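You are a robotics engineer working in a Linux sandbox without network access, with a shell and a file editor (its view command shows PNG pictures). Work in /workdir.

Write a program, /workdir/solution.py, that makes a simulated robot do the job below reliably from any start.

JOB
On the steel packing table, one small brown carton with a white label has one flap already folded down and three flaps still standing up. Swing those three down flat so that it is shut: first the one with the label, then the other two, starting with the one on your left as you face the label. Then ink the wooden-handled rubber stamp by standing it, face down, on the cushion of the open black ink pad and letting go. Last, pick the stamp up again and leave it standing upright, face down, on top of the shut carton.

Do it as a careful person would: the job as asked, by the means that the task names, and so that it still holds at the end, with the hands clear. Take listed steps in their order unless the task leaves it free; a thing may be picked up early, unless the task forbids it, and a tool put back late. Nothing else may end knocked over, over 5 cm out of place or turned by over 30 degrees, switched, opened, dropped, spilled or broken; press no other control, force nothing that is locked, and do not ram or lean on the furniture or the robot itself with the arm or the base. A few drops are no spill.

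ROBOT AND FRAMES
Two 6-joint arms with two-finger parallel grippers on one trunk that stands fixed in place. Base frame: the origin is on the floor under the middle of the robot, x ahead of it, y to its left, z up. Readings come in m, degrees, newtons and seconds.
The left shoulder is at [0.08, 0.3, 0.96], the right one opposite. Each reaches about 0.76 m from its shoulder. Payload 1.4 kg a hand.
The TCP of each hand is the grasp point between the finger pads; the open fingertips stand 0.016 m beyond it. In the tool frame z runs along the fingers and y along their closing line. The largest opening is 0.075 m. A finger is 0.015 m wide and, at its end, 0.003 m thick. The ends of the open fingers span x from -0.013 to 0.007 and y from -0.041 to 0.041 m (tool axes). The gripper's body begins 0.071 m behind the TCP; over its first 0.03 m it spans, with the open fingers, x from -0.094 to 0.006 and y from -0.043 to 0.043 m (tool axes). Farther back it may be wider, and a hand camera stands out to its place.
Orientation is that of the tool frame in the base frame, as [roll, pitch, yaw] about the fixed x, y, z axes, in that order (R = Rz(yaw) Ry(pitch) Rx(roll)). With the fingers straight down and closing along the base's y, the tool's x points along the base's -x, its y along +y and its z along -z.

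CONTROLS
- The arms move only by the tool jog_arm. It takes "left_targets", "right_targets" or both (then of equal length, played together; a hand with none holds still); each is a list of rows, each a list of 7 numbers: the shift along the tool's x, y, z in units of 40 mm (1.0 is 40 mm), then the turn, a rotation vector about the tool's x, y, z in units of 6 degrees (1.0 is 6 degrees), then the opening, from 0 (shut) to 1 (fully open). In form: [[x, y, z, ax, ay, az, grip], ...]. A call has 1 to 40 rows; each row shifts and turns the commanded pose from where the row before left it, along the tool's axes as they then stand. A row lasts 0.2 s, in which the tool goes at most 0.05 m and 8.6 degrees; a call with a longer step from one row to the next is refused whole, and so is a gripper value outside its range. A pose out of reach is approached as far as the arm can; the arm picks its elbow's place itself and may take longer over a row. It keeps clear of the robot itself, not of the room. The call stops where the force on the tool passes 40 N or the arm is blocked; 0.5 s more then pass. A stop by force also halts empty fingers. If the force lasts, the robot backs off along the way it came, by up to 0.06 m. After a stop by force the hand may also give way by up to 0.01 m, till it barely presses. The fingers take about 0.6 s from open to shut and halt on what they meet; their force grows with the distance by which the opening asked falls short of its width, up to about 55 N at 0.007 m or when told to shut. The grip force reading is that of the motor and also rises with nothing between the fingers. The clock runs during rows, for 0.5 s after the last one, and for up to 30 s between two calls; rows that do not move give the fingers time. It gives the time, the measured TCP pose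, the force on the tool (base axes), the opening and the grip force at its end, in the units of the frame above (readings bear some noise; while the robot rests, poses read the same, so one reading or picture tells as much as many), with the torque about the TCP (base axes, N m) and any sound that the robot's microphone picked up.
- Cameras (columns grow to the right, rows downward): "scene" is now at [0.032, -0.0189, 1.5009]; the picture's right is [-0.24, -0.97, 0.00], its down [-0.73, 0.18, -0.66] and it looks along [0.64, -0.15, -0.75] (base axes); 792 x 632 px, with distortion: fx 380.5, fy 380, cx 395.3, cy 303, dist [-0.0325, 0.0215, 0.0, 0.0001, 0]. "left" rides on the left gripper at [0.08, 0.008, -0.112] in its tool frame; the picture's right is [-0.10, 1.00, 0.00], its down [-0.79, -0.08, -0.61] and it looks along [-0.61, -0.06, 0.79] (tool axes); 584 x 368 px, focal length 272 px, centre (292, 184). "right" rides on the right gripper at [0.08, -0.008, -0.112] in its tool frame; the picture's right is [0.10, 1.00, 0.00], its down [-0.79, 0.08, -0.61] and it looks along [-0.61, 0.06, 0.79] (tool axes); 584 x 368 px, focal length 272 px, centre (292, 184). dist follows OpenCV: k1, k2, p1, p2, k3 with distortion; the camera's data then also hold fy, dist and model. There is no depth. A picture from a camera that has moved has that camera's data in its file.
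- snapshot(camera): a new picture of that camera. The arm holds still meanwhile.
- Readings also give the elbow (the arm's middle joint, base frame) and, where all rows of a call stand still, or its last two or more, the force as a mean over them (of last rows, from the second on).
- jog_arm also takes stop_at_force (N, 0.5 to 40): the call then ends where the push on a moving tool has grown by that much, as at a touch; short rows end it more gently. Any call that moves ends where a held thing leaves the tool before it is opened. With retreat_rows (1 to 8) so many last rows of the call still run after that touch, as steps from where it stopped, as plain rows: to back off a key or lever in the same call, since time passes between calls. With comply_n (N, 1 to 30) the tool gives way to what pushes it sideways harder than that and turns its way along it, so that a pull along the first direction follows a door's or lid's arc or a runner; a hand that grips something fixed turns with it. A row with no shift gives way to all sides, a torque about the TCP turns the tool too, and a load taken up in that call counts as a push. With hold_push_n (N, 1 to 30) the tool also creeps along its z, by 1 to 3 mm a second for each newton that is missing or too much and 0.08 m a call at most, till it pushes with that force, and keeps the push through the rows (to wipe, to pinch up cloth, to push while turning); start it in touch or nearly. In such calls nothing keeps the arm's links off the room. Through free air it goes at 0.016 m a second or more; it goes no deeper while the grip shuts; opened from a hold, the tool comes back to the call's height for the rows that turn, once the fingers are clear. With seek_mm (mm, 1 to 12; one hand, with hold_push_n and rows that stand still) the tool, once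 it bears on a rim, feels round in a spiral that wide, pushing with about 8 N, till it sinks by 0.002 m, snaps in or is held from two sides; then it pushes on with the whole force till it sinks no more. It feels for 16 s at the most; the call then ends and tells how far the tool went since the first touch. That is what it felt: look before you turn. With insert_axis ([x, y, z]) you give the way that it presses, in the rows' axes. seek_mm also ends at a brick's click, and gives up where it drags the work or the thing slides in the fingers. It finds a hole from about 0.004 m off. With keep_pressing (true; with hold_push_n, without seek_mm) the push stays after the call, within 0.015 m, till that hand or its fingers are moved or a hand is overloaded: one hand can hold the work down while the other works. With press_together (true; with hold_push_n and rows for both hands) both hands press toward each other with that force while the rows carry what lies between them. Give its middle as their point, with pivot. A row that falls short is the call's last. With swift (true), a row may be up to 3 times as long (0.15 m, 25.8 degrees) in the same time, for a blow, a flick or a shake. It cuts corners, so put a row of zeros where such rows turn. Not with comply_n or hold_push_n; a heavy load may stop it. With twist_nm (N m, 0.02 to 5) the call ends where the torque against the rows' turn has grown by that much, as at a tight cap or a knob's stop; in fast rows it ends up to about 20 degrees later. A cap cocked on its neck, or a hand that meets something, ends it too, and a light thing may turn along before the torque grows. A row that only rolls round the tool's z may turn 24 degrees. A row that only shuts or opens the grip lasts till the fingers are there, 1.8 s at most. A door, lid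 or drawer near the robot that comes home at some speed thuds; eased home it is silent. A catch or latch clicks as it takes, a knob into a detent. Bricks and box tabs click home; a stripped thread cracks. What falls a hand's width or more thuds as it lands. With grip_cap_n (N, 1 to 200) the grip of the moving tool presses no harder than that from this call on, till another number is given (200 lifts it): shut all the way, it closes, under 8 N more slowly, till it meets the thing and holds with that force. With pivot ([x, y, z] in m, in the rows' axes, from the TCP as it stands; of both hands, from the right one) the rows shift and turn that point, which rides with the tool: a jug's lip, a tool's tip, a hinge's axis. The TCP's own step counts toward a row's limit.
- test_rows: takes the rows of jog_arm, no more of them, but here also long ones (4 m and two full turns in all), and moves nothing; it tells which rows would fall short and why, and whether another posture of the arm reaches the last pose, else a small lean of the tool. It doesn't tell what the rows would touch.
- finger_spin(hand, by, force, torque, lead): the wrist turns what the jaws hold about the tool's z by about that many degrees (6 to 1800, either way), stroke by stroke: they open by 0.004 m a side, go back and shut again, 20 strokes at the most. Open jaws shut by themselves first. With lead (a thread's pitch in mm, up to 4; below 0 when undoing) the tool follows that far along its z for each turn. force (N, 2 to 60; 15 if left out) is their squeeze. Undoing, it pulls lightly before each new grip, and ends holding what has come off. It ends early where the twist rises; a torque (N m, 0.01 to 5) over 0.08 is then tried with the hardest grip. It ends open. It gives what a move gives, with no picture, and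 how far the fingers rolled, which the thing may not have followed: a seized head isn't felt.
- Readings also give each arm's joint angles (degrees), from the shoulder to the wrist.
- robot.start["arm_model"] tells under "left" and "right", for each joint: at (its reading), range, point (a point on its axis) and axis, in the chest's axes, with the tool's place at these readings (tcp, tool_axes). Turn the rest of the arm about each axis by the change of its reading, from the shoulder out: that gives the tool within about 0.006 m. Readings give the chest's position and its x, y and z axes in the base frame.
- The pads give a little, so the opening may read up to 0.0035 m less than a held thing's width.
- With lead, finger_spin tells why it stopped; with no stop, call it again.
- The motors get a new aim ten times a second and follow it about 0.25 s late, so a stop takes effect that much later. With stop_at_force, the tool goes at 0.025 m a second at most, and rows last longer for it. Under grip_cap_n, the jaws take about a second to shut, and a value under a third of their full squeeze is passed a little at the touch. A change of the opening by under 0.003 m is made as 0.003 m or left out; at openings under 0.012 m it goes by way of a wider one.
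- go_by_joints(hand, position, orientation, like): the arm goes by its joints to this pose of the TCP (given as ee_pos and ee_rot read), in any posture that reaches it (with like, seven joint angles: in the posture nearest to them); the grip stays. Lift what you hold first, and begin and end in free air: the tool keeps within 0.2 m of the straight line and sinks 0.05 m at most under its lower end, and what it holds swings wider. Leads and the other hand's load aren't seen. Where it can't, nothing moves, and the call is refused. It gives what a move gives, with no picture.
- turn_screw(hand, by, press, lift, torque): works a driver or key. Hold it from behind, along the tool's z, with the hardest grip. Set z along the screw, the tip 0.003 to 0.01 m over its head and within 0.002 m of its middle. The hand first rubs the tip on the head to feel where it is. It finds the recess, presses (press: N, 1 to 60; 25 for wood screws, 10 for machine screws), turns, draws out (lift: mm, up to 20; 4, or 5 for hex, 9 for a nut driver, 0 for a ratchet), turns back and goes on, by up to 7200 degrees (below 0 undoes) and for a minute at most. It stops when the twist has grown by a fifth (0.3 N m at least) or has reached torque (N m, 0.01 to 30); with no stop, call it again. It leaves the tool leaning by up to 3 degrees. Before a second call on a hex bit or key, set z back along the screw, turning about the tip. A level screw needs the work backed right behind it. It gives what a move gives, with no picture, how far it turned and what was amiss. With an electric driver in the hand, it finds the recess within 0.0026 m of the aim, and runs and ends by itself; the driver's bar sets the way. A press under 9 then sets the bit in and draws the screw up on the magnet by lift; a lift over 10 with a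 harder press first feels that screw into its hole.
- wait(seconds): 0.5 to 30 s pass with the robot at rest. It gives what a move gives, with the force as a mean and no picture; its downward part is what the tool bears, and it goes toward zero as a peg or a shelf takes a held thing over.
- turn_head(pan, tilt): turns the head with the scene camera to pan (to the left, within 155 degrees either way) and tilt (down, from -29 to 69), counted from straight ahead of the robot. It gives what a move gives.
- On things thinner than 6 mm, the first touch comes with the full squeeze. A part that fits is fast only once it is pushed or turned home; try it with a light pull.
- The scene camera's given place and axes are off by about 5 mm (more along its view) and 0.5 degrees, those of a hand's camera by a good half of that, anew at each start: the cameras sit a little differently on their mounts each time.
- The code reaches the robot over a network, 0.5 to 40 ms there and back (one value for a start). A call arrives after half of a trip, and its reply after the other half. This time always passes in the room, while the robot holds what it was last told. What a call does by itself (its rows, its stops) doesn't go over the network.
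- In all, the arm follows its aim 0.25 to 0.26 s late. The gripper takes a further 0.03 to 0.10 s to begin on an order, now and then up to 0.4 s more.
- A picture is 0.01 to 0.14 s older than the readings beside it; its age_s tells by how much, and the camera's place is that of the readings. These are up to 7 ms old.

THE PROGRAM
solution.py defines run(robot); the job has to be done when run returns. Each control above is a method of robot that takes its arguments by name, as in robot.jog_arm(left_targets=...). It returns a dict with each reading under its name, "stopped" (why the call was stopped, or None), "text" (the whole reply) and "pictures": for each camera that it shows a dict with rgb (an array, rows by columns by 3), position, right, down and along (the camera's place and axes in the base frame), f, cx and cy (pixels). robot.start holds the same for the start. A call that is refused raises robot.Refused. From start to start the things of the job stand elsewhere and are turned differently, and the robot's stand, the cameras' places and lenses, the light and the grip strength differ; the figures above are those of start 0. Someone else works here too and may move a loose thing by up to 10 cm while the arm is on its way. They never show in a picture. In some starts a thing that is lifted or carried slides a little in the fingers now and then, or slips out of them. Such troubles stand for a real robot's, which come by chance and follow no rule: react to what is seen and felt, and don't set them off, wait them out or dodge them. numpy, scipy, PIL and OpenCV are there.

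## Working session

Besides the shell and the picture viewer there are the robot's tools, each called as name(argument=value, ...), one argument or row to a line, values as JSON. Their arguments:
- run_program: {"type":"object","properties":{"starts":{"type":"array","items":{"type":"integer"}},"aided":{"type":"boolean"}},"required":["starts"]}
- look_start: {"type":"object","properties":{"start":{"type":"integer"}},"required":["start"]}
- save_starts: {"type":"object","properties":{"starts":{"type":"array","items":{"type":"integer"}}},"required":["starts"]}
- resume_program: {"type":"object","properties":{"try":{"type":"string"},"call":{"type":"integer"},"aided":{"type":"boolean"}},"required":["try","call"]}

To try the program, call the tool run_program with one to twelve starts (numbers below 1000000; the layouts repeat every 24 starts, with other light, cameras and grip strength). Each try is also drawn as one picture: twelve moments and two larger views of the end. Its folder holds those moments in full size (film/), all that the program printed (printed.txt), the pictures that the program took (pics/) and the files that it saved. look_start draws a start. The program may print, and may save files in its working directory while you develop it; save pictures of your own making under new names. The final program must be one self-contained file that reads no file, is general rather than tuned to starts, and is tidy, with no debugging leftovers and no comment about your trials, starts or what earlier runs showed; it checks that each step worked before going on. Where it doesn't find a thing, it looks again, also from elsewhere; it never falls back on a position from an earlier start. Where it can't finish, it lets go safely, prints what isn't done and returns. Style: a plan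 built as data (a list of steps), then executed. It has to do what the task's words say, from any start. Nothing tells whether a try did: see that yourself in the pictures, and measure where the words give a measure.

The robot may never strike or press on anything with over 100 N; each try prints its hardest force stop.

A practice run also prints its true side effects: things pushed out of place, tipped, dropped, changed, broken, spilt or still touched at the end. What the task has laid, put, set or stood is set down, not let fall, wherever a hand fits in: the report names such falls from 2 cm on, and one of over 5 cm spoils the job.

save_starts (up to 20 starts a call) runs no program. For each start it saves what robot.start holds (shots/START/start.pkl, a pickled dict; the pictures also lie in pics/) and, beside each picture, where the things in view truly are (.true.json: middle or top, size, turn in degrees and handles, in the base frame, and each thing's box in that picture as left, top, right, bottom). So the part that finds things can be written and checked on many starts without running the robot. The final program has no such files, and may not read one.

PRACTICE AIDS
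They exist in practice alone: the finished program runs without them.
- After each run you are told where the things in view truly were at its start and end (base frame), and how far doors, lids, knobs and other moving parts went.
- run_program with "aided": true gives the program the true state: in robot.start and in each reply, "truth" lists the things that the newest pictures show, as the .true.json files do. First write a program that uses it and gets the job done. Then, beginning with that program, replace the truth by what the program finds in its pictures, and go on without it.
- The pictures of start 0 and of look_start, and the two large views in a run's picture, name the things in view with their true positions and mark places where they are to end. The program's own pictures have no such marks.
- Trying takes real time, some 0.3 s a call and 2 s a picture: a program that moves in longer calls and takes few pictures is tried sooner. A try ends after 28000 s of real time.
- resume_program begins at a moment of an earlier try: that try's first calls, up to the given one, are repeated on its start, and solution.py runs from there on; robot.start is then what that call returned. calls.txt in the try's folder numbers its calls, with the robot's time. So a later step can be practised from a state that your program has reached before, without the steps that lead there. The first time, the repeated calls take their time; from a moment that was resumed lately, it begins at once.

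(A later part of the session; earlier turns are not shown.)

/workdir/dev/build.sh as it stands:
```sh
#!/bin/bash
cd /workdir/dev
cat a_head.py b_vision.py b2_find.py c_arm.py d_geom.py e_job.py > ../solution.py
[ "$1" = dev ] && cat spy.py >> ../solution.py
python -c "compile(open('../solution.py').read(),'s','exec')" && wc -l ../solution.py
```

run_program(
  starts=[1023,2024,3025,4026,5027,6028],
)

```text
start 1023: the program ran to its end; ended at 295 s after 173 calls; force stops 0; side effects: none; picture: runs/010_start1023/film.png
truly, at the start (base frame, m): printed parcel carton front flap middle [0.418, -0.14, 1.048], turned to -1.7 degrees (shut 90.0, open -10.0); printed parcel carton left flap middle [0.512, -0.048, 1.049], turned to -0.0 degrees (shut 90.0, open -10.0); printed parcel carton right flap middle [0.52, -0.225, 1.049], turned to -1.0 degrees (shut 90.0, open -10.0); rubber stamp middle [0.389, 0.107, 0.839], turned -72.0 degrees; ink pad top [0.564, 0.109, 0.814], turned -90.0 degrees; printed parcel carton middle [0.516, -0.136, 0.901], turned -88.0 degrees; snack catalogue middle [0.404, 0.334, 0.811], turned -88.0 degrees; snack catalogue middle [0.404, 0.331, 0.807], turned -87.0 degrees; snack catalogue middle [0.404, 0.328, 0.802], turned -85.0 degrees; printed parcel carton back flap middle [0.563, -0.134, 0.999], turned to 90.0 degrees (shut 90.0, open -10.0); ink pad middle [0.6, 0.109, 0.808], turned -90.0 degrees; long parcel carton left flap middle [0.482, -0.564, 1.049], turned to 1.4 degrees (shut 90.0, open -10.0); long parcel carton middle [0.489, -0.651, 0.901], turned -85.0 degrees; long parcel carton back flap middle [0.598, -0.642, 1.048], turned to -7.0 degrees (shut 90.0, open -10.0)
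truly, at the end (base frame, m): printed parcel carton front flap middle [0.469, -0.138, 0.998], turned to 90.8 degrees (shut 90.0, open -10.0); printed parcel carton left flap middle [0.515, -0.095, 1.002], turned to 90.1 degrees (shut 90.0, open -10.0); printed parcel carton right flap middle [0.518, -0.177, 1.004], turned to 88.1 degrees (shut 90.0, open -10.0); rubber stamp middle [0.496, -0.093, 1.042], turned -110.0 degrees; ink pad top [0.564, 0.109, 0.814], turned -90.0 degrees; printed parcel carton middle [0.516, -0.136, 0.901], turned -88.0 degrees; long parcel carton front flap middle [0.379, -0.66, 1.047], turned to -10.0 degrees (shut 90.0, open -10.0); long parcel carton left flap middle [0.482, -0.564, 1.049], turned to 1.4 degrees (shut 90.0, open -10.0); snack catalogue middle [0.404, 0.334, 0.811], turned -88.0 degrees; long parcel carton middle [0.489, -0.651, 0.901], turned -85.0 degrees; snack catalogue middle [0.404, 0.331, 0.807], turned -87.0 degrees; snack catalogue middle [0.404, 0.328, 0.802], turned -85.0 degrees; long parcel carton back flap middle [0.598, -0.642, 1.048], turned to -7.0 degrees (shut 90.0, open -10.0); chocolate bar middle [0.43, 0.84, 0.807], turned 0.0 degrees
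truly, parts that move: printed parcel carton front flap turns from 90 (shut) to -10 (open) degrees: -1.7 at the start, -1.7 to 90.8 on the way, 90.8 at the end; printed parcel carton left flap turns from 90 (shut) to -10 (open) degrees: -0 at the start, -0 to 90.2 on the way, 90.1 at the end; printed parcel carton right flap turns from 90 (shut) to -10 (open) degrees: -1 at the start, -1 to 88.3 on the way, 88.1 at the end; printed parcel carton back flap turns from 90 (shut) to -10 (open) degrees: 90 at the start, 90 to 90.3 on the way, 90.3 at the end; long parcel carton left flap turns from 90 (shut) to -10 (open) degrees: 1.4 at the start, 1.4 to 1.4 on the way, 1.4 at the end; long parcel carton back flap turns from 90 (shut) to -10 (open) degrees: -7 at the start, -7 to -7 on the way, -7 at the end; rice cracker case front flap turns from 90 (shut) to -10 (open) degrees: 97.2 at the start, 97.2 to 97.2 on the way, 97.2 at the end; rice cracker case right flap turns from 90 (shut) to -10 (open) degrees: 26.9 at the start, 26.9 to 26.9 on the way, 26.9 at the end
stand the stamp on the ink pad's cushion: the fingers missed the knob
stand the stamp on the ink pad's cushion: the stamp is not where it was seen
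The carton is shut and the inked stamp stands on it.

start 2024: the program ran to its end; ended at 453 s after 160 calls; force stops 0; side effects: stamp tipped; picture: runs/010_start2024/film.png
truly, at the start (base frame, m): printed parcel carton front flap middle [0.518, 0.02, 1.048], turned to -1.7 degrees (shut 90.0, open -10.0); printed parcel carton left flap middle [0.612, 0.112, 1.049], turned to -0.0 degrees (shut 90.0, open -10.0); printed parcel carton right flap middle [0.62, -0.065, 1.049], turned to -1.0 degrees (shut 90.0, open -10.0); rubber stamp middle [0.533, 0.32, 0.839], turned 53.0 degrees; ink pad top [0.755, 0.303, 0.814], turned -110.0 degrees; printed parcel carton middle [0.616, 0.024, 0.901], turned -88.0 degrees; snack catalogue middle [0.504, 0.488, 0.802], turned -85.0 degrees; snack catalogue middle [0.504, 0.491, 0.807], turned -87.0 degrees; snack catalogue middle [0.504, 0.494, 0.811], turned -88.0 degrees; ink pad middle [0.789, 0.291, 0.808], turned -110.0 degrees; printed parcel carton back flap middle [0.663, 0.026, 0.999], turned to 90.0 degrees (shut 90.0, open -10.0)
truly, at the end (base frame, m): printed parcel carton front flap middle [0.569, 0.022, 0.996], turned to 92.8 degrees (shut 90.0, open -10.0); printed parcel carton left flap middle [0.614, 0.065, 1.002], turned to 90.2 degrees (shut 90.0, open -10.0); printed parcel carton right flap middle [0.618, -0.017, 1.003], turned to 88.2 degrees (shut 90.0, open -10.0); rubber stamp middle [0.73, 0.412, 0.816], turned -83.0 degrees; ink pad top [0.755, 0.303, 0.814], turned -110.0 degrees; printed parcel carton middle [0.616, 0.024, 0.901], turned -88.0 degrees; snack catalogue middle [0.504, 0.494, 0.811], turned -88.0 degrees; long parcel carton front flap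 middle [0.479, -0.76, 1.047], turned to -10.0 degrees (shut 90.0, open -10.0); snack catalogue middle [0.504, 0.491, 0.807], turned -87.0 degrees; snack catalogue middle [0.504, 0.488, 0.802], turned -85.0 degrees; long parcel carton left flap middle [0.582, -0.664, 1.049], turned to 1.4 degrees (shut 90.0, open -10.0); chocolate bar middle [0.53, 0.74, 0.807], turned 0.0 degrees
truly, parts that move: printed parcel carton front flap turns from 90 (shut) to -10 (open) degrees: -1.7 at the start, -1.7 to 92.8 on the way, 92.8 at the end; printed parcel carton left flap turns from 90 (shut) to -10 (open) degrees: -0 at the start, -0 to 90.2 on the way, 90.2 at the end; printed parcel carton right flap turns from 90 (shut) to -10 (open) degrees: -1 at the start, -1 to 88.2 on the way, 88.2 at the end; printed parcel carton back flap turns from 90 (shut) to -10 (open) degrees: 90 at the start, 90 to 90.2 on the way, 90.2 at the end; long parcel carton left flap turns from 90 (shut) to -10 (open) degrees: 1.4 at the start, 1.4 to 1.4 on the way, 1.4 at the end; rice cracker case front flap turns from 90 (shut) to -10 (open) degrees: 97.2 at the start, 97.2 to 97.2 on the way, 97.2 at the end; half packed parcel carton left flap turns from 90 (shut) to -10 (open) degrees: -6.2 at the start, -6.2 to -6.2 on the way, -6.2 at the end; half packed parcel carton front flap turns from 90 (shut) to -10 (open) degrees: -2.2 at the start, -2.2 to -2.2 on the way, -2.2 at the end
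stand the stamp on the carton: the left arm was stopped: stopped in row 4 (left hand): the held thing left the tool; the commanded pose is now the measured one
stand the stamp on the carton: the stamp is not to be seen
stand the stamp on the carton: the stamp is not to be seen
stand the stamp on the carton: the stamp is not to be seen
stand the stamp on the carton: the stamp is not to be seen
Not done: stand the stamp on the carton

start 3025: the program ran to its end; ended at 237 s after 129 calls; force stops 0; side effects: none; picture: runs/010_start3025/film.png
truly, at the start (base frame, m): printed parcel carton front flap middle [0.518, 0.087, 1.048], turned to -1.7 degrees (shut 90.0, open -10.0); printed parcel carton left flap middle [0.612, 0.179, 1.049], turned to -0.0 degrees (shut 90.0, open -10.0); printed parcel carton right flap middle [0.62, 0.002, 1.049], turned to -1.0 degrees (shut 90.0, open -10.0); rubber stamp middle [0.44, 0.295, 0.839], turned -151.0 degrees; ink pad top [0.635, 0.272, 0.814], turned -54.0 degrees; printed parcel carton middle [0.616, 0.091, 0.901], turned -88.0 degrees; ink pad middle [0.664, 0.293, 0.808], turned -54.0 degrees; snack catalogue middle [0.504, 0.555, 0.802], turned -85.0 degrees; snack catalogue middle [0.504, 0.558, 0.807], turned -87.0 degrees; snack catalogue middle [0.504, 0.561, 0.811], turned -88.0 degrees; printed parcel carton back flap middle [0.663, 0.093, 0.999], turned to 90.0 degrees (shut 90.0, open -10.0); long parcel carton left flap middle [0.582, -0.664, 1.049], turned to 1.4 degrees (shut 90.0, open -10.0)
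truly, at the end (base frame, m): printed parcel carton front flap middle [0.569, 0.089, 0.996], turned to 92.8 degrees (shut 90.0, open -10.0); printed parcel carton left flap middle [0.615, 0.132, 1.002], turned to 90.2 degrees (shut 90.0, open -10.0); printed parcel carton right flap middle [0.618, 0.05, 1.003], turned to 88.2 degrees (shut 90.0, open -10.0); rubber stamp middle [0.611, 0.141, 1.042], turned 119.0 degrees; ink pad top [0.635, 0.272, 0.814], turned -54.0 degrees; printed parcel carton middle [0.616, 0.091, 0.901], turned -88.0 degrees; long parcel carton front flap middle [0.479, -0.76, 1.047], turned to -10.0 degrees (shut 90.0, open -10.0); snack catalogue middle [0.504, 0.561, 0.811], turned -88.0 degrees; snack catalogue middle [0.504, 0.558, 0.807], turned -87.0 degrees; snack catalogue middle [0.504, 0.555, 0.802], turned -85.0 degrees; long parcel carton left flap middle [0.582, -0.664, 1.049], turned to 1.4 degrees (shut 90.0, open -10.0); chocolate bar middle [0.53, 0.74, 0.807], turned 0.0 degrees
truly, parts that move: printed parcel carton front flap turns from 90 (shut) to -10 (open) degrees: -1.7 at the start, -1.7 to 92.8 on the way, 92.8 at the end; printed parcel carton left flap turns from 90 (shut) to -10 (open) degrees: -0 at the start, -0 to 90.2 on the way, 90.2 at the end; printed parcel carton right flap turns from 90 (shut) to -10 (open) degrees: -1 at the start, -1 to 88.2 on the way, 88.2 at the end; printed parcel carton back flap turns from 90 (shut) to -10 (open) degrees: 90 at the start, 90 to 90.2 on the way, 90.2 at the end; long parcel carton left flap turns from 90 (shut) to -10 (open) degrees: 1.4 at the start, 1.4 to 1.4 on the way, 1.4 at the end; long parcel carton front flap turns from 90 (shut) to -10 (open) degrees: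 -10 at the start, -10 to -10 on the way, -10 at the end; rice cracker case front flap turns from 90 (shut) to -10 (open) degrees: 97.2 at the start, 97.2 to 97.2 on the way, 97.2 at the end; half packed parcel carton left flap turns from 90 (shut) to -10 (open) degrees: -6.2 at the start, -6.2 to -6.2 on the way, -6.2 at the end
stand the stamp on the ink pad's cushion: the stamp seems to have moved
The carton is shut and the inked stamp stands on it.

start 4026: the program ran to its end; ended at 239 s after 147 calls; force stops 0; side effects: none; picture: runs/010_start4026/film.png
truly, at the start (base frame, m): printed parcel carton front flap middle [0.518, -0.039, 1.048], turned to -1.7 degrees (shut 90.0, open -10.0); printed parcel carton left flap middle [0.612, 0.053, 1.049], turned to -0.0 degrees (shut 90.0, open -10.0); printed parcel carton right flap middle [0.62, -0.124, 1.049], turned to -1.0 degrees (shut 90.0, open -10.0); rubber stamp middle [0.563, 0.239, 0.839], turned 4.0 degrees; ink pad top [0.705, 0.315, 0.814], turned -35.0 degrees; printed parcel carton middle [0.616, -0.035, 0.901], turned -88.0 degrees; snack catalogue middle [0.504, 0.429, 0.802], turned -85.0 degrees; snack catalogue middle [0.504, 0.432, 0.807], turned -87.0 degrees; snack catalogue middle [0.504, 0.435, 0.811], turned -88.0 degrees; ink pad middle [0.726, 0.345, 0.808], turned -35.0 degrees; long parcel carton left flap middle [0.482, -0.614, 1.049], turned to 1.4 degrees (shut 90.0, open -10.0); printed parcel carton back flap middle [0.663, -0.033, 0.999], turned to 90.0 degrees (shut 90.0, open -10.0); long parcel carton middle [0.489, -0.701, 0.901], turned -85.0 degrees
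truly, at the end (base frame, m): printed parcel carton front flap middle [0.569, -0.037, 0.997], turned to 91.7 degrees (shut 90.0, open -10.0); printed parcel carton left flap middle [0.614, 0.006, 1.002], turned to 90.2 degrees (shut 90.0, open -10.0); printed parcel carton right flap middle [0.618, -0.076, 1.003], turned to 88.2 degrees (shut 90.0, open -10.0); rubber stamp middle [0.597, 0.013, 1.042], turned -64.0 degrees; ink pad top [0.705, 0.315, 0.814], turned -35.0 degrees; printed parcel carton middle [0.616, -0.035, 0.901], turned -88.0 degrees; long parcel carton front flap middle [0.379, -0.71, 1.047], turned to -10.0 degrees (shut 90.0, open -10.0); long parcel carton left flap middle [0.482, -0.614, 1.049], turned to 1.4 degrees (shut 90.0, open -10.0); long parcel carton middle [0.489, -0.701, 0.901], turned -85.0 degrees; snack catalogue middle [0.504, 0.435, 0.811], turned -88.0 degrees; snack catalogue middle [0.504, 0.432, 0.807], turned -87.0 degrees; snack catalogue middle [0.504, 0.429, 0.802], turned -85.0 degrees; chocolate bar middle [0.43, 0.79, 0.807], turned 0.0 degrees; long parcel carton back flap middle [0.598, -0.692, 1.048], turned to -7.0 degrees (shut 90.0, open -10.0)
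truly, parts that move: printed parcel carton front flap turns from 90 (shut) to -10 (open) degrees: -1.7 at the start, -1.7 to 91.7 on the way, 91.7 at the end; printed parcel carton left flap turns from 90 (shut) to -10 (open) degrees: -0 at the start, -0 to 90.2 on the way, 90.2 at the end; printed parcel carton right flap turns from 90 (shut) to -10 (open) degrees: -1 at the start, -1 to 88.2 on the way, 88.2 at the end; long parcel carton left flap turns from 90 (shut) to -10 (open) degrees: 1.4 at the start, 1.4 to 1.4 on the way, 1.4 at the end; printed parcel carton back flap turns from 90 (shut) to -10 (open) degrees: 90 at the start, 90 to 90.3 on the way, 90.3 at the end; long parcel carton back flap turns from 90 (shut) to -10 (open) degrees: -7 at the start, -7 to -7 on the way, -7 at the end; rice cracker case front flap turns from 90 (shut) to -10 (open) degrees: 97.2 at the start, 97.2 to 97.2 on the way, 97.2 at the end; rice cracker case right flap turns from 90 (shut) to -10 (open) degrees: 26.9 at the start, 26.9 to 26.9 on the way, 26.9 at the end
The carton is shut and the inked stamp stands on it.

start 5027: the program ran to its end; ended at 559 s after 232 calls; force stops 1, the hardest at 40 N; side effects: none; picture: runs/010_start5027/film.png
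truly, at the start (base frame, m): printed parcel carton front flap middle [0.468, -0.098, 1.048], turned to -1.7 degrees (shut 90.0, open -10.0); printed parcel carton left flap middle [0.562, -0.006, 1.049], turned to -0.0 degrees (shut 90.0, open -10.0); printed parcel carton right flap middle [0.57, -0.183, 1.049], turned to -1.0 degrees (shut 90.0, open -10.0); rubber stamp middle [0.42, 0.221, 0.839], turned 38.0 degrees; ink pad top [0.637, 0.166, 0.814], turned -48.0 degrees; printed parcel carton middle [0.566, -0.094, 0.901], turned -88.0 degrees; snack catalogue middle [0.454, 0.377, 0.811], turned -88.0 degrees; snack catalogue middle [0.454, 0.374, 0.807], turned -87.0 degrees; snack catalogue middle [0.454, 0.371, 0.802], turned -85.0 degrees; ink pad middle [0.664, 0.19, 0.808], turned -48.0 degrees; printed parcel carton back flap middle [0.613, -0.092, 0.999], turned to 90.0 degrees (shut 90.0, open -10.0); long parcel carton left flap middle [0.532, -0.564, 1.049], turned to 1.4 degrees (shut 90.0, open -10.0); long parcel carton middle [0.539, -0.651, 0.901], turned -85.0 degrees; long parcel carton front flap middle [0.429, -0.66, 1.047], turned to -10.0 degrees (shut 90.0, open -10.0)
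truly, at the end (base frame, m): printed parcel carton front flap middle [0.519, -0.096, 0.996], turned to 93.0 degrees (shut 90.0, open -10.0); printed parcel carton left flap middle [0.565, -0.053, 1.002], turned to 90.2 degrees (shut 90.0, open -10.0); printed parcel carton right flap middle [0.568, -0.135, 1.003], turned to 88.2 degrees (shut 90.0, open -10.0); rubber stamp middle [0.63, 0.17, 0.853], turned -42.0 degrees; ink pad top [0.636, 0.167, 0.814], turned -49.0 degrees; printed parcel carton middle [0.566, -0.094, 0.901], turned -88.0 degrees; long parcel carton front flap middle [0.429, -0.66, 1.047], turned to -10.0 degrees (shut 90.0, open -10.0); long parcel carton left flap middle [0.532, -0.564, 1.049], turned to 1.4 degrees (shut 90.0, open -10.0); snack catalogue middle [0.447, 0.332, 0.811], turned -94.0 degrees; snack catalogue middle [0.448, 0.332, 0.807], turned -93.0 degrees; snack catalogue middle [0.448, 0.332, 0.802], turned -91.0 degrees; long parcel carton middle [0.539, -0.651, 0.901], turned -85.0 degrees; long parcel carton right flap middle [0.547, -0.739, 1.049], turned to 0.0 degrees (shut 90.0, open -10.0); chocolate bar middle [0.48, 0.84, 0.807], turned 0.0 degrees
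truly, parts that move: printed parcel carton front flap turns from 90 (shut) to -10 (open) degrees: -1.7 at the start, -1.7 to 93 on the way, 93 at the end; printed parcel carton left flap turns from 90 (shut) to -10 (open) degrees: -0 at the start, -0 to 90.3 on the way, 90.2 at the end; printed parcel carton right flap turns from 90 (shut) to -10 (open) degrees: -1 at the start, -1 to 88.3 on the way, 88.2 at the end; printed parcel carton back flap turns from 90 (shut) to -10 (open) degrees: 90 at the start, 90 to 90.2 on the way, 90.2 at the end; long parcel carton left flap turns from 90 (shut) to -10 (open) degrees: 1.4 at the start, 1.4 to 1.4 on the way, 1.4 at the end; long parcel carton front flap turns from 90 (shut) to -10 (open) degrees: -10 at the start, -10 to -10 on the way, -10 at the end; long parcel carton right flap turns from 90 (shut) to -10 (open) degrees: 0 at the start, 0 to 0 on the way, 0 at the end; rice cracker case front flap turns from 90 (shut) to -10 (open) degrees: 97.2 at the start, 97.2 to 97.2 on the way, 97.2 at the end
stand the stamp on the ink pad's cushion: the check fails
stand the stamp on the ink pad's cushion: the stamp is not where it was seen
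stand the stamp on the ink pad's cushion: row 1 steps farther than a row can; nothing moved
stand the stamp on the carton: the stamp is not where it was seen
stand the stamp on the carton: the stamp is not where it was seen
stand the stamp on the carton: the stamp is not where it was seen
stand the stamp on the carton: the stamp is not to be seen
stand the stamp on the carton: the stamp is not to be seen
Not done: stand the stamp on the carton

start 6028: the program ran to its end; ended at 231 s after 129 calls; force stops 0; side effects: none; picture: runs/010_start6028/film.png
truly, at the start (base frame, m): printed parcel carton front flap middle [0.468, -0.186, 1.048], turned to -1.7 degrees (shut 90.0, open -10.0); printed parcel carton left flap middle [0.562, -0.094, 1.049], turned to -0.0 degrees (shut 90.0, open -10.0); printed parcel carton right flap middle [0.57, -0.271, 1.049], turned to -1.0 degrees (shut 90.0, open -10.0); rubber stamp middle [0.466, -0.023, 0.839], turned 31.0 degrees; ink pad top [0.614, 0.064, 0.814], turned -90.0 degrees; printed parcel carton middle [0.566, -0.182, 0.901], turned -88.0 degrees; snack catalogue middle [0.454, 0.289, 0.811], turned -88.0 degrees; snack catalogue middle [0.454, 0.286, 0.807], turned -87.0 degrees; snack catalogue middle [0.454, 0.283, 0.802], turned -85.0 degrees; ink pad middle [0.65, 0.064, 0.808], turned -90.0 degrees; printed parcel carton back flap middle [0.613, -0.18, 0.999], turned to 90.0 degrees (shut 90.0, open -10.0); long parcel carton left flap middle [0.532, -0.564, 1.049], turned to 1.4 degrees (shut 90.0, open -10.0); long parcel carton front flap middle [0.429, -0.66, 1.047], turned to -10.0 degrees (shut 90.0, open -10.0); long parcel carton middle [0.539, -0.651, 0.901], turned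 -85.0 degrees
truly, at the end (base frame, m): printed parcel carton front flap middle [0.519, -0.184, 0.997], turned to 91.9 degrees (shut 90.0, open -10.0); printed parcel carton left flap middle [0.565, -0.141, 1.002], turned to 90.2 degrees (shut 90.0, open -10.0); printed parcel carton right flap middle [0.568, -0.223, 1.004], turned to 88.1 degrees (shut 90.0, open -10.0); rubber stamp middle [0.562, -0.131, 1.042], turned 71.0 degrees; ink pad top [0.614, 0.064, 0.814], turned -90.0 degrees; printed parcel carton middle [0.567, -0.182, 0.901], turned -88.0 degrees; long parcel carton front flap middle [0.429, -0.66, 1.047], turned to -10.0 degrees (shut 90.0, open -10.0); long parcel carton left flap middle [0.532, -0.564, 1.049], turned to 1.4 degrees (shut 90.0, open -10.0); snack catalogue middle [0.454, 0.289, 0.811], turned -88.0 degrees; snack catalogue middle [0.454, 0.286, 0.807], turned -87.0 degrees; long parcel carton middle [0.539, -0.651, 0.901], turned -85.0 degrees; snack catalogue middle [0.454, 0.283, 0.802], turned -85.0 degrees
truly, parts that move: printed parcel carton front flap turns from 90 (shut) to -10 (open) degrees: -1.7 at the start, -1.7 to 91.9 on the way, 91.9 at the end; printed parcel carton left flap turns from 90 (shut) to -10 (open) degrees: -0 at the start, -0 to 90.2 on the way, 90.2 at the end; printed parcel carton right flap turns from 90 (shut) to -10 (open) degrees: -1 at the start, -1 to 88.3 on the way, 88.1 at the end; printed parcel carton back flap turns from 90 (shut) to -10 (open) degrees: 90 at the start, 90 to 90.2 on the way, 90.2 at the end; long parcel carton left flap turns from 90 (shut) to -10 (open) degrees: 1.4 at the start, 1.4 to 1.4 on the way, 1.4 at the end; long parcel carton front flap turns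 from 90 (shut) to -10 (open) degrees: -10 at the start, -10 to -10 on the way, -10 at the end; long parcel carton right flap turns from 90 (shut) to -10 (open) degrees: 0 at the start, 0 to 0 on the way, 0 at the end; rice cracker case front flap turns from 90 (shut) to -10 (open) degrees: 97.2 at the start, 97.2 to 97.2 on the way, 97.2 at the end
The carton is shut and the inked stamp stands on it.
```

View /workdir/runs/010_start5027/film.png

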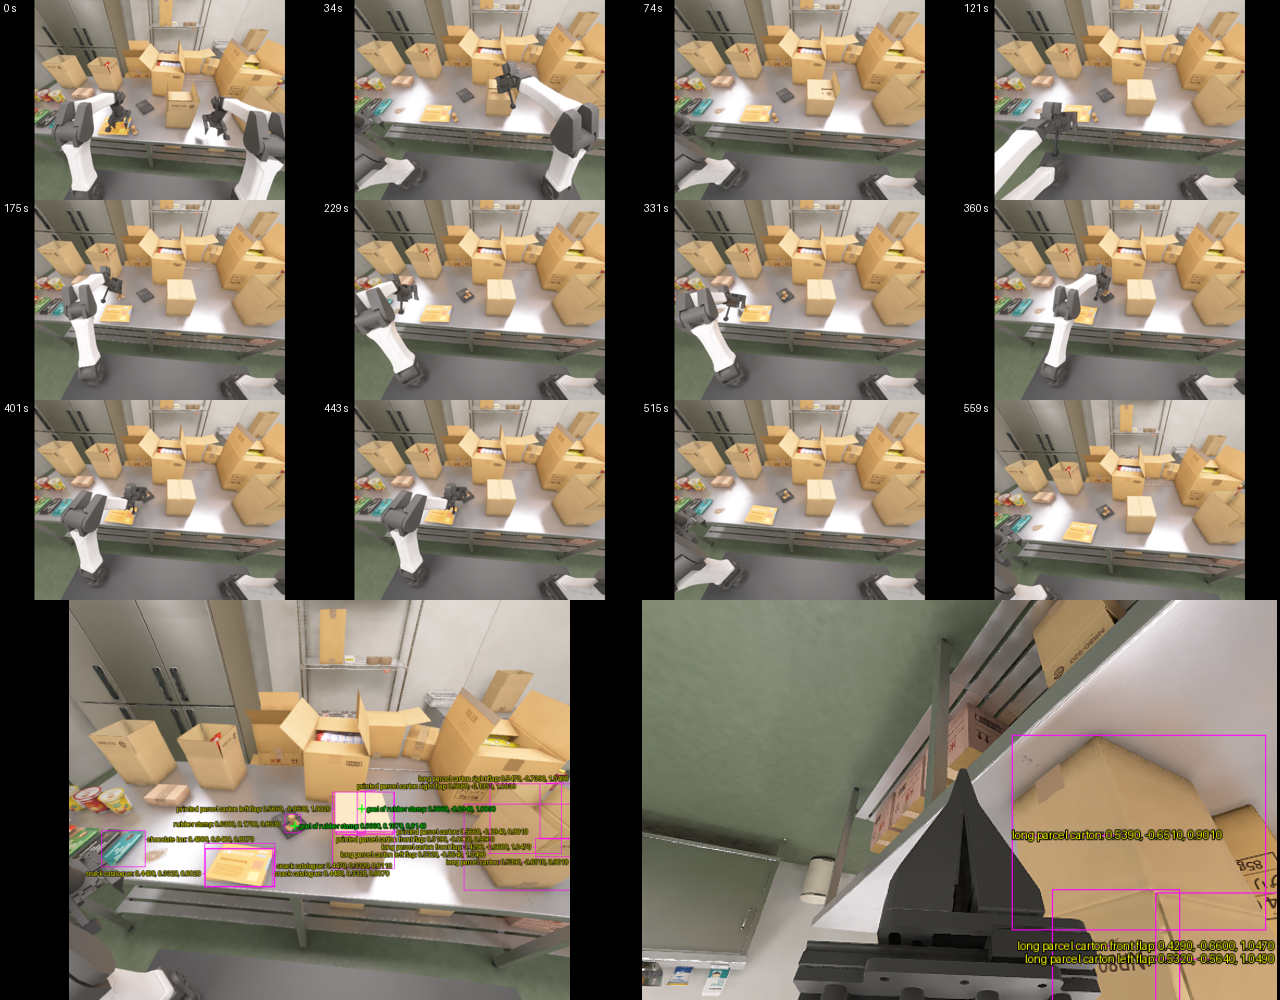

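```bash
cd /workdir; ls runs/010_start5027/pics | tr '\n' ' '; echo; awk '{printf "%s:%s:%s ", $1,$2,substr($4,1,3)}' runs/010_start5027/calls.txt | cut -c700-; cd dev; ./build.sh dev
```

```text
000_left.json 000_left.png 000_right.json 000_right.png 000_scene.json 000_scene.png 008_scene.json 008_scene.png 009_scene.json 009_scene.png 012_scene.json 012_scene.png 013_right.json 013_right.png 017_right.json 017_right.png 019_right.json 019_right.png 021_right.json 021_right.png 023_right.json 023_right.png 025_right.json 025_right.png 027_right.json 027_right.png 029_right.json 029_right.png 032_right.json 032_right.png 037_scene.json 037_scene.png 038_scene.json 038_scene.png 041_scene.json 041_scene.png 056_scene.json 056_scene.png 057_scene.json 057_scene.png 060_scene.json 060_scene.png 076_scene.json 076_scene.png 077_scene.json 077_scene.png 080_scene.json 080_scene.png 082_scene.json 082_scene.png 089_left.json 089_left.png 097_left.json 097_left.png 104_left.json 104_left.png 116_scene.json 116_scene.png 139_left.json 139_left.png 142_scene.json 142_scene.png 143_scene.json 143_scene.png 146_scene.json 146_scene.png 154_left.json 154_left.png 164_left.json 164_left.png 175_left.json 175_left.png 182_scene.json 182_scene.png 185_scene.json 185_scene.png 187_scene.json 187_scene.png 189_scene.json 189_scene.png 191_left.json 191_left.png 194_left.json 194_left.png 197_left.json 197_left.png 205_scene.json 205_scene.png 221_left.json 221_left.png 224_scene.json 224_scene.png 225_scene.json 225_scene.png 227_scene.json 227_scene.png 230_left.json 230_left.png 234_scene.json 234_scene.png 236_scene.json 236_scene.png 238_left.json 238_left.png 242_scene.json 242_scene.png 244_scene.json 244_scene.png 247_left.json 247_left.png 251_scene.json 251_scene.png 253_scene.json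 253_scene.png 255_scene.json 255_scene.png 257_scene.json 257_scene.png 259_scene.json 259_scene.png 261_scene.json 261_scene.png 263_scene.json 263_scene.png 265_scene.json 265_scene.png 
95.6:jog 61:99.7:jog 62:99.7:sna 63:102.8:sna 64:120.9:jog 65:120.9:sna 66:123.9:jog 67:123.9:sna 68:124.7:jog 69:128.6:jog 70:130.6:jog 71:131.7:jog 72:132.6:jog 73:132.6:sna 74:138.1:jog 75:142.2:jog 76:144.2:jog 77:145.3:jog 78:146.2:jog 79:146.2:sna 80:150.9:jog 81:155.3:jog 82:157.2:jog 83:158.3:jog 84:159.2:jog 85:159.2:sna 86:161.3:jog 87:162.2:jog 88:162.9:jog 89:163.7:jog 90:167.4:jog 91:168.9:jog 92:170.4:jog 93:171.3:jog 94:175.1:jog 95:175.1:sna 96:179.2:jog 97:180.6:jog 98:182.1:jog 99:184.2:jog 100:185.3:jog 101:186.4:jog 102:187.3:jog 103:188.3:jog 104:189.2:jog 105:190.3:jog 106:191.4:jog 107:192.5:jog 108:193.6:jog 109:194.8:jog 110:195.9:jog 111:197.0:jog 112:198.1:jog 113:199.0:jog 114:200.9:jog 115:202.4:jog 116:202.4:sna 117:209.9:jog 118:209.9:sna 119:216.9:sna 120:228.6:jog 121:228.6:sna 122:229.4:jog 123:237.9:jog 124:238.8:jog 125:243.1:jog 126:245.0:jog 127:246.2:jog 128:246.2:sna 129:255.9:jog 130:258.7:jog 131:267.2:jog 132:268.5:jog 133:270.6:jog 134:272.7:jog 135:275.4:jog 136:275.4:sna 137:285.2:jog 138:289.1:jog 139:289.9:jog 140:298.4:jog 141:299.4:jog 142:302.1:jog 143:303.9:jog 144:305.8:jog 145:305.8:sna 146:308.5:jog 147:315.2:jog 148:316.0:jog 149:316.7:jog 150:319.7:jog 151:319.7:sna 152:330.7:jog 153:330.7:sna 154:340.3:jog 155:340.3:sna 156:341.4:jog 157:341.4:sna 158:342.3:jog 159:342.3:sna 160:345.3:jog 161:346.0:jog 162:346.0:sna 163:348.3:jog 164:349.0:jog 165:349.0:sna 166:351.0:jog 167:355.2:jog 168:356.7:jog 169:358.2:jog 170:359.3:jog 171:360.4:jog 172:360.4:sna 173:361.2:jog 174:361.9:jog 175:363.0:jog 176:363.9:jog 177:364.8:jog 178:365.7:jog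 179:366.6:jog 180:367.6:jog 181:368.5:jog 182:369.4:jog 183:370.3:jog 184:371.2:jog 185:372.3:jog 186:374.2:jog 187:375.8:jog 188:375.8:sna 189:381.3:jog 190:381.3:sna 191:389.1:sna 192:400.9:jog 193:401.0:sna 194:401.8:jog 195:402.5:jog 196:402.5:sna 197:405.2:jog 198:406.0:jog 199:410.1:jog 200:410.1:sna 201:422.4:jog 202:422.4:sna 203:423.2:jog 204:423.2:sna 205:426.2:jog 206:426.9:jog 207:431.1:jog 208:431.1:sna 209:443.2:jog 210:443.2:sna 211:444.0:jog 212:444.8:jog 213:444.8:sna 214:447.6:jog 215:448.3:jog 216:452.4:jog 217:452.4:sna 218:466.8:tur 219:466.8:sna 220:483.9:tur 221:483.9:sna 222:500.2:tur 223:500.2:sna 224:515.0:tur 225:515.0:sna 226:528.6:tur 227:528.6:sna 228:543.5:tur 229:543.5:sna 230:559.4:tur 231:559.4:sna 
1264 ../solution.py
```

```bash
cd /workdir/dev; wc -l *.py; cat a_head.py; cat c_arm.py
```

```text
    53 a_head.py
   142 b2_find.py
   283 b_vision.py
   269 c_arm.py
    81 common.py
   122 d_geom.py
   293 e_job.py
     7 ed.py
    60 exp1.py
   108 exp2.py
   120 exp3.py
    66 exp4.py
    77 kin.py
     6 m1.py
    11 m10.py
     8 m11.py
    18 m12.py
    20 m13.py
     8 m14.py
    14 m2.py
    12 m3.py
    10 m4.py
    15 m5.py
    16 m6.py
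    23 m7.py
    29 m8.py
     6 m9.py
    10 mont.py
   102 spy.py
    24 t_c.py
    11 t_hand.py
    17 t_hc.py
    20 t_held.py
    24 t_hp.py
    14 t_kept.py
    12 t_kin.py
    21 t_pad.py
    28 t_plan.py
    16 t_push.py
    17 t_sb.py
    20 t_scene.py
    25 t_shape.py
     9 t_start.py
  2247 total
"""Shut the carton's three flaps, ink the stamp on the pad, stand it on the carton.

Lengths are in metres and angles in radians, in the robot's base frame.  A hand pose is
[x, y, z, azimuth, tilt]: the fingers lean `tilt` from straight down toward `azimuth`
and close along a level line.
"""
import copy
from collections import namedtuple

import cv2
import numpy as np
from scipy.spatial.transform import Rotation

DEG = np.pi / 180
UP = np.array([0.0, 0.0, 1.0])
SIDES = ("left", "right")

# The table and the things of the job.
TABLE_Z = 0.800
WORK_AREA = (0.28, 0.92, -0.52, 0.68)       # x and y ranges in which things are looked for
CARTON_AREA = (0.38, 0.86, -0.48, 0.48)
CARTON_HALF = (0.097, 0.090)        # half depth (from the label to the back) and half width
CARTON_HEIGHT = 0.199
CARTON_TOP = 1.003                  # where the shut flaps bear a load
STAMP_HALF = (0.031, 0.016)         # the stamp's block
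FACE_HALF = (0.029, 0.0135)         # its rubber face
KNOB_Z = 0.062                      # the knob's middle over the stamp's face
KNOB_RADIUS = 0.015
CUSHION_Z = 0.814
CUSHION_HALF = (0.048, 0.029)
TRAY_HALF = (0.055, 0.036)          # the open lid is as large and lies beside the tray


class Trouble(Exception):
    """A step cannot be finished."""


def unit(v):
    return np.asarray(v, float) / np.linalg.norm(v)


def heading(angle):
    return np.array([np.cos(angle), np.sin(angle), 0.0])


def wrap(angle, period=2 * np.pi):
    return (angle + period / 2) % period - period / 2


def turned(yaw):
    c, s = np.cos(yaw), np.sin(yaw)
    return np.array([[c, -s, 0.0], [s, c, 0.0], [0.0, 0.0, 1.0]])



# ---------------------------------------------------------------- arms

def tool_axes(azimuth, tilt):
    c, s = np.cos(tilt), np.sin(tilt)
    return turned(azimuth) @ np.array([[-c, 0.0, s], [0.0, 1.0, 0.0], [-s, 0.0, -c]])


def make_pose(point, azimuth, tilt):
    return np.array([*point, azimuth, tilt])


def shifted(pose, shift):
    return make_pose(pose[:3] + shift, *pose[3:])


def backed_off(pose, distance):
    return shifted(pose, -distance * tool_axes(*pose[3:])[:, 2])


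def fill_in(poses, step=0.03, turn=6 * DEG):
    """Poses along the straight lines between the given ones, without the first."""
    out = []
    for a, b in zip(poses, poses[1:]):
        d = b - a
        n = int(np.ceil(max(np.linalg.norm(d[:3]) / step, np.hypot(*d[3:]) / turn, 1e-9)))
        out += [a + d * (i + 1) / n for i in range(n)]
    return out


class Block:
    """An upright box that the arm keeps clear of."""

    def __init__(self, centre, yaw, half):
        self.centre, self.axes, self.half = np.array(centre), turned(yaw), np.array(half)

    def distance(self, points):
        d = np.abs((points - self.centre) @ self.axes) - self.half
        return np.linalg.norm(np.maximum(d, 0), axis=-1) + np.minimum(d.max(axis=-1), 0)


TABLE = Block([1.25, 0.0, TABLE_Z - 0.05], 0.0, [1.0, 2.0, 0.05])


def hand_balls(opening):
    """Balls (x, y, z, radius; tool frame) round the hand and its camera."""
    balls = [(-0.044, 0, -0.13, 0.040), (-0.044, 0, -0.17, 0.045),
             (0.04, 0, -0.118, 0.014), (0.085, 0, -0.118, 0.020)]
    for side in (-1, 1):
        balls += [(-0.003, side * (opening / 2 + 0.002), 0.008, 0.010),
                  (-0.012, side * (opening / 2 + 0.004), -0.020, 0.016),
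                  (-0.015, side * (opening / 2 + 0.006), -0.050, 0.020),
                  (-0.045, side * (opening / 2 + 0.006), -0.055, 0.020),
                  (-0.015, side * 0.035, -0.088, 0.025), (-0.072, side * 0.035, -0.088, 0.025)]
    return balls


class Arm:
    """One arm: where it can reach, what its camera shows, and moves through hand poses.

    Its poses are those at which the scene camera would see the hand: the readings plus `offset`."""

    def __init__(self, robot, side):
        self.robot, self.side = robot, side
        start, keep = robot.start, [0, 1, 3, 4, 5, 6]
        model = start["arm_model"][side]
        chest, frame = np.array(start["chest position"]), np.array(start["chest axes"])
        points = np.array(model["point"])[keep] @ frame + chest
        axes = np.array(model["axis"])[keep] @ frame
        tcp = np.array(model["tcp"]) @ frame + chest
        tool = (np.array(model["tool_axes"]) @ frame).T
        wrist = points[5] + axes[5] * ((points[4] - points[5]) @ axes[5])
        self.wrist = tool.T @ (wrist - tcp)
        self.base = np.array([*points[0, :2], points[1, 2]])
        self.lengths = np.linalg.norm(np.diff([self.base, *points[1:4], wrist], axis=0), axis=1)
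        self.sense = np.sign([axes[0, 2], 1, 1, 1, axes[4] @ np.cross(axes[3], tool[:, 2]),
                              axes[5] @ tool[:, 2]])
        self.at = np.array(model["at"])[keep] * DEG
        self.range = np.array(model["range"])[keep] * DEG
        self.offset = np.zeros(3)
        self.zero = self.posture(tcp, tool)[0]
        self.rest = self.reaching(np.sign(self.base[1]) * 60 * DEG, 0.28, 1.0, 20 * DEG)
        self.grip = 1.0
        self.load = []
        self.camera_shift, self.camera_match = np.zeros(3), 0.3
        self.note(start)
        self.aim_where_it_is()
        self.view_of(start["pictures"][side])

    # Where it is and where it can go

    def note(self, reply):
        self.point = reply[self.side + "_ee_pos"] + self.offset
        self.axes = Rotation.from_euler("xyz", reply[self.side + "_ee_rot"], degrees=True).as_matrix()
        self.opening = reply[self.side + "_grip_width"]

    def correct(self, shift):
        """The hand was seen to be this far from where it was thought to be."""
        self.offset, self.point, self.aim = self.offset + shift, self.point + shift, shifted(self.aim, shift)

    @property
    def place(self):
        return np.r_[self.point, Rotation.from_matrix(self.axes).as_euler("ZYX")]

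    def bearing(self, point):
        return np.arctan2(*(point[:2] - self.base[:2])[::-1])

    def reaching(self, bearing, radius, height, tilt):
        point = self.base + radius * heading(bearing)
        return make_pose([*point[:2], height], bearing, tilt)

    def posture(self, point, axes):
        """Inverse kinematics: link angles, spare reach, and where elbow, forearm's end and wrist motor are."""
        shoulder, upper, fore, link = self.lengths
        wrist = point - self.offset + axes @ self.wrist - self.base
        swing = np.arctan2(wrist[1], wrist[0])
        plane = turned(swing)
        x, y, z = axes.T @ plane
        pitch = np.arctan2(-z[2], z[0])
        c, s = np.cos(pitch), np.sin(pitch)
        lean = np.arctan2(-z[1], c * z[0] - s * z[2])
        roll = np.arctan2(s * y[0] + c * y[2], -s * x[0] - c * x[2])
        r, h = np.hypot(*wrist[:2]) - link * c - shoulder, wrist[2] + link * s
        span = np.hypot(r, h)
        bend = np.arccos(np.clip((span ** 2 - upper ** 2 - fore ** 2) / (2 * upper * fore), -1, 1))
        lift = np.arctan2(-h, r) - np.arctan2(fore * np.sin(bend), upper + fore * np.cos(bend))
        ends = np.array([[shoulder + upper * np.cos(lift), 0, -upper * np.sin(lift)], [shoulder + r, 0, h],
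                         [shoulder + r + link * c + 0.06 * s, 0, h - link * s + 0.06 * c]])
        angles = np.array([swing, lift, bend, pitch - lift - bend, lean, roll])
        return angles, upper + fore - span, ends @ plane.T + self.base + self.offset

    def room(self, poses, blocks, opening=None):
        """For each pose, the least gap to the blocks and to the limits of the arm's reach.

        It holds for the hand as it is, or for the empty hand with the given opening."""
        if opening is not None:
            balls = np.array(hand_balls(opening))
        else:
            balls = np.array(hand_balls(2 * KNOB_RADIUS if self.load else 0.075 * self.grip) + self.load)
        radii = np.r_[balls[:, 3], [0.05] * 5, 0.035]
        points, limits = [], []
        for pose in poses:
            axes = tool_axes(*pose[3:])
            angles, spare, ends = self.posture(pose[:3], axes)
            joints = self.at + self.sense * wrap(angles - self.zero)
            slack = min(*(joints - self.range[:, 0]), *(self.range[:, 1] - joints), 74 * DEG - abs(angles[4]))
            limits.append(min(spare, 0.2 * slack))
            points.append(np.vstack([balls[:, :3] @ axes.T + pose[:3], np.linspace(*ends[:2], 5), ends[2]]))
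        return np.min([limits] + [(block.distance(np.array(points)) - radii).min(axis=1) for block in blocks], axis=0)

    def route(self, goal, blocks):
        """The shortest of some ways to the goal that keep clear of the blocks, or None."""
        start = self.aim
        tight = self.room([start, goal], blocks) - 0.003

        def stations(pose):
            bearing, radius = self.bearing(pose), np.linalg.norm(pose[:2] - self.base[:2])
            for pull in (0.0, 0.08, 0.16, 0.26):
                for rise in (0.0, 0.06, 0.14, 0.22):
                    tilt = pose[4] if self.load else max(pose[4], min(3 * rise, 0.7))
                    via = self.reaching(bearing, max(radius - pull, 0.26), pose[2] + rise, tilt)
                    yield make_pose(via[:3], pose[3] if pull < 0.1 else bearing, tilt)

        def gap(way):
            """The least room on the way, leaving out the stretches that lead away from tight ends."""
            path = np.array(fill_in([start, *way]))
            room = self.room(path, blocks)
            allowed = np.min([end + 0.2 * np.linalg.norm(path[:, :3] - pose[:3], axis=1)
                              for end, pose in zip(tight, (start, goal))], axis=0)
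            return np.where(room >= allowed, 1.0, room).min()

        ways = [[a, b, goal] for a in stations(start) for b in stations(goal)]
        ways.sort(key=lambda way: np.linalg.norm(np.diff([start, *way], axis=0)[:, :3], axis=1).sum())
        gaps = []
        for way in ways:
            gaps.append(gap(way))
            if gaps[-1] >= 0.03:
                break
        return ways[np.argmax(gaps)] if max(gaps) >= 0.006 else None

    # Seeing

    def balls(self):
        """Balls that amply cover the arm as it stands."""
        def chain(a, b, radius, count=8):
            return [(*point, radius) for point in np.linspace(a, b, count)]

        elbow, forearm, motor = self.posture(self.point, self.axes)[2]
        body, wrist, camera = put(self.place, [[-0.044, 0, -0.11], self.wrist, [0.09, 0, -0.12]])
        return ([(*put(self.place, centre), radius + 0.014) for *centre, radius in hand_balls(self.opening)]
                + chain(body, wrist, 0.055) + chain(body, camera, 0.022) + chain(wrist, motor, 0.05, 3)
                + chain(wrist, forearm, 0.055, 3) + chain(forearm, elbow, 0.06) + chain(elbow, self.base, 0.07))

    def view_of(self, picture):
        """The hand camera's view without the hand; the open fingers show how the camera sits."""
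        view, hand = View(picture), hand_shape(self.opening)
        view.place += self.offset
        if self.opening > 0.07 and self.camera_match < 0.38:
            seen, match = view.fit(self.place, [0.004] * 3 + [0] * 3, hand[:4], black_edge, (5, 3, 2, 1.3))
            if match > self.camera_match:
                self.camera_shift, self.camera_match = (self.point - seen[:3]) @ self.axes, match
        view.place += self.axes @ self.camera_shift
        return view.without(self.place, hand)

    def look(self):
        return self.view_of(self.robot.snapshot(camera=self.side)["pictures"][self.side])

    # Moving

    def aim_where_it_is(self):
        azimuth = np.arctan2(-self.axes[0, 1], self.axes[1, 1])
        tilt = np.arctan2(self.axes[:, 2] @ heading(azimuth), -self.axes[2, 2])
        self.aim, self.aim_axes = make_pose(self.point, azimuth, tilt), self.axes

    def move(self, poses, step=0.03, **options):
        """Go through the poses in straight lines."""
        path = fill_in([self.aim, *poses], step)
        for first in range(0, len(path), 40):
            rows, aim, aim_axes = [], self.aim, self.aim_axes
            for pose in path[first:first + 40]:
                axes = tool_axes(*pose[3:])
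                shift = aim_axes.T @ (pose[:3] - aim[:3])
                turn = Rotation.from_matrix(aim_axes.T @ axes).as_rotvec()
                rows.append([*map(float, shift / 0.04), *map(float, turn / (6 * DEG)), self.grip])
                aim, aim_axes = pose, axes
            reply = self.robot.jog_arm(**{self.side + "_targets": rows}, **options)
            self.aim, self.aim_axes = aim, aim_axes
            self.note(reply)
            if reply["stopped"]:
                self.aim_where_it_is()
                raise Trouble(f"the {self.side} arm was stopped: {reply['stopped']}")

    def set_grip(self, grip, **options):
        self.grip = float(grip)
        self.move([self.aim] * 5, **options)

    def settle(self, point, within=0.002, tries=4):
        """Make up for the soft joints: shift the aim till the hand is at the point."""
        for _ in range(tries):
            miss = point - self.point
            if np.linalg.norm(miss) < within:
                return
            self.move([shifted(self.aim, miss)], 0.008)

    def sink(self, floor, spot=None):
        """Lower the hand gently, onto the spot if one is given, till it rests on something.

        False if it gets to the floor's height."""
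        heights = [np.inf, self.point[2]]
        while self.point[2] > floor:
            aside = (0.0, 0.0) if spot is None else np.clip(0.8 * (spot - self.point[:2]), -0.003, 0.003)
            self.move([shifted(self.aim, [*aside, -0.005])], 0.003)
            heights.append(self.point[2])
            lag = self.point[2] - self.aim[2]
            if lag > 0.032 or lag > 0.02 and heights[-3] - heights[-1] < 0.002:
                self.move([shifted(self.aim, (lag - 0.008) * UP)], 0.008)
                return True
        return False

    def travel(self, goal, blocks, watch=lambda: None):
        """Go round the blocks to the goal; `watch` is called after each leg."""
        way = self.route(goal, blocks)
        if way is None:
            raise Trouble(f"the {self.side} arm has no clear way")
        for pose in way:
            if not np.allclose(pose, self.aim, atol=1e-4):
                self.move([pose], 0.02 if self.load else 0.03)
                watch()
```

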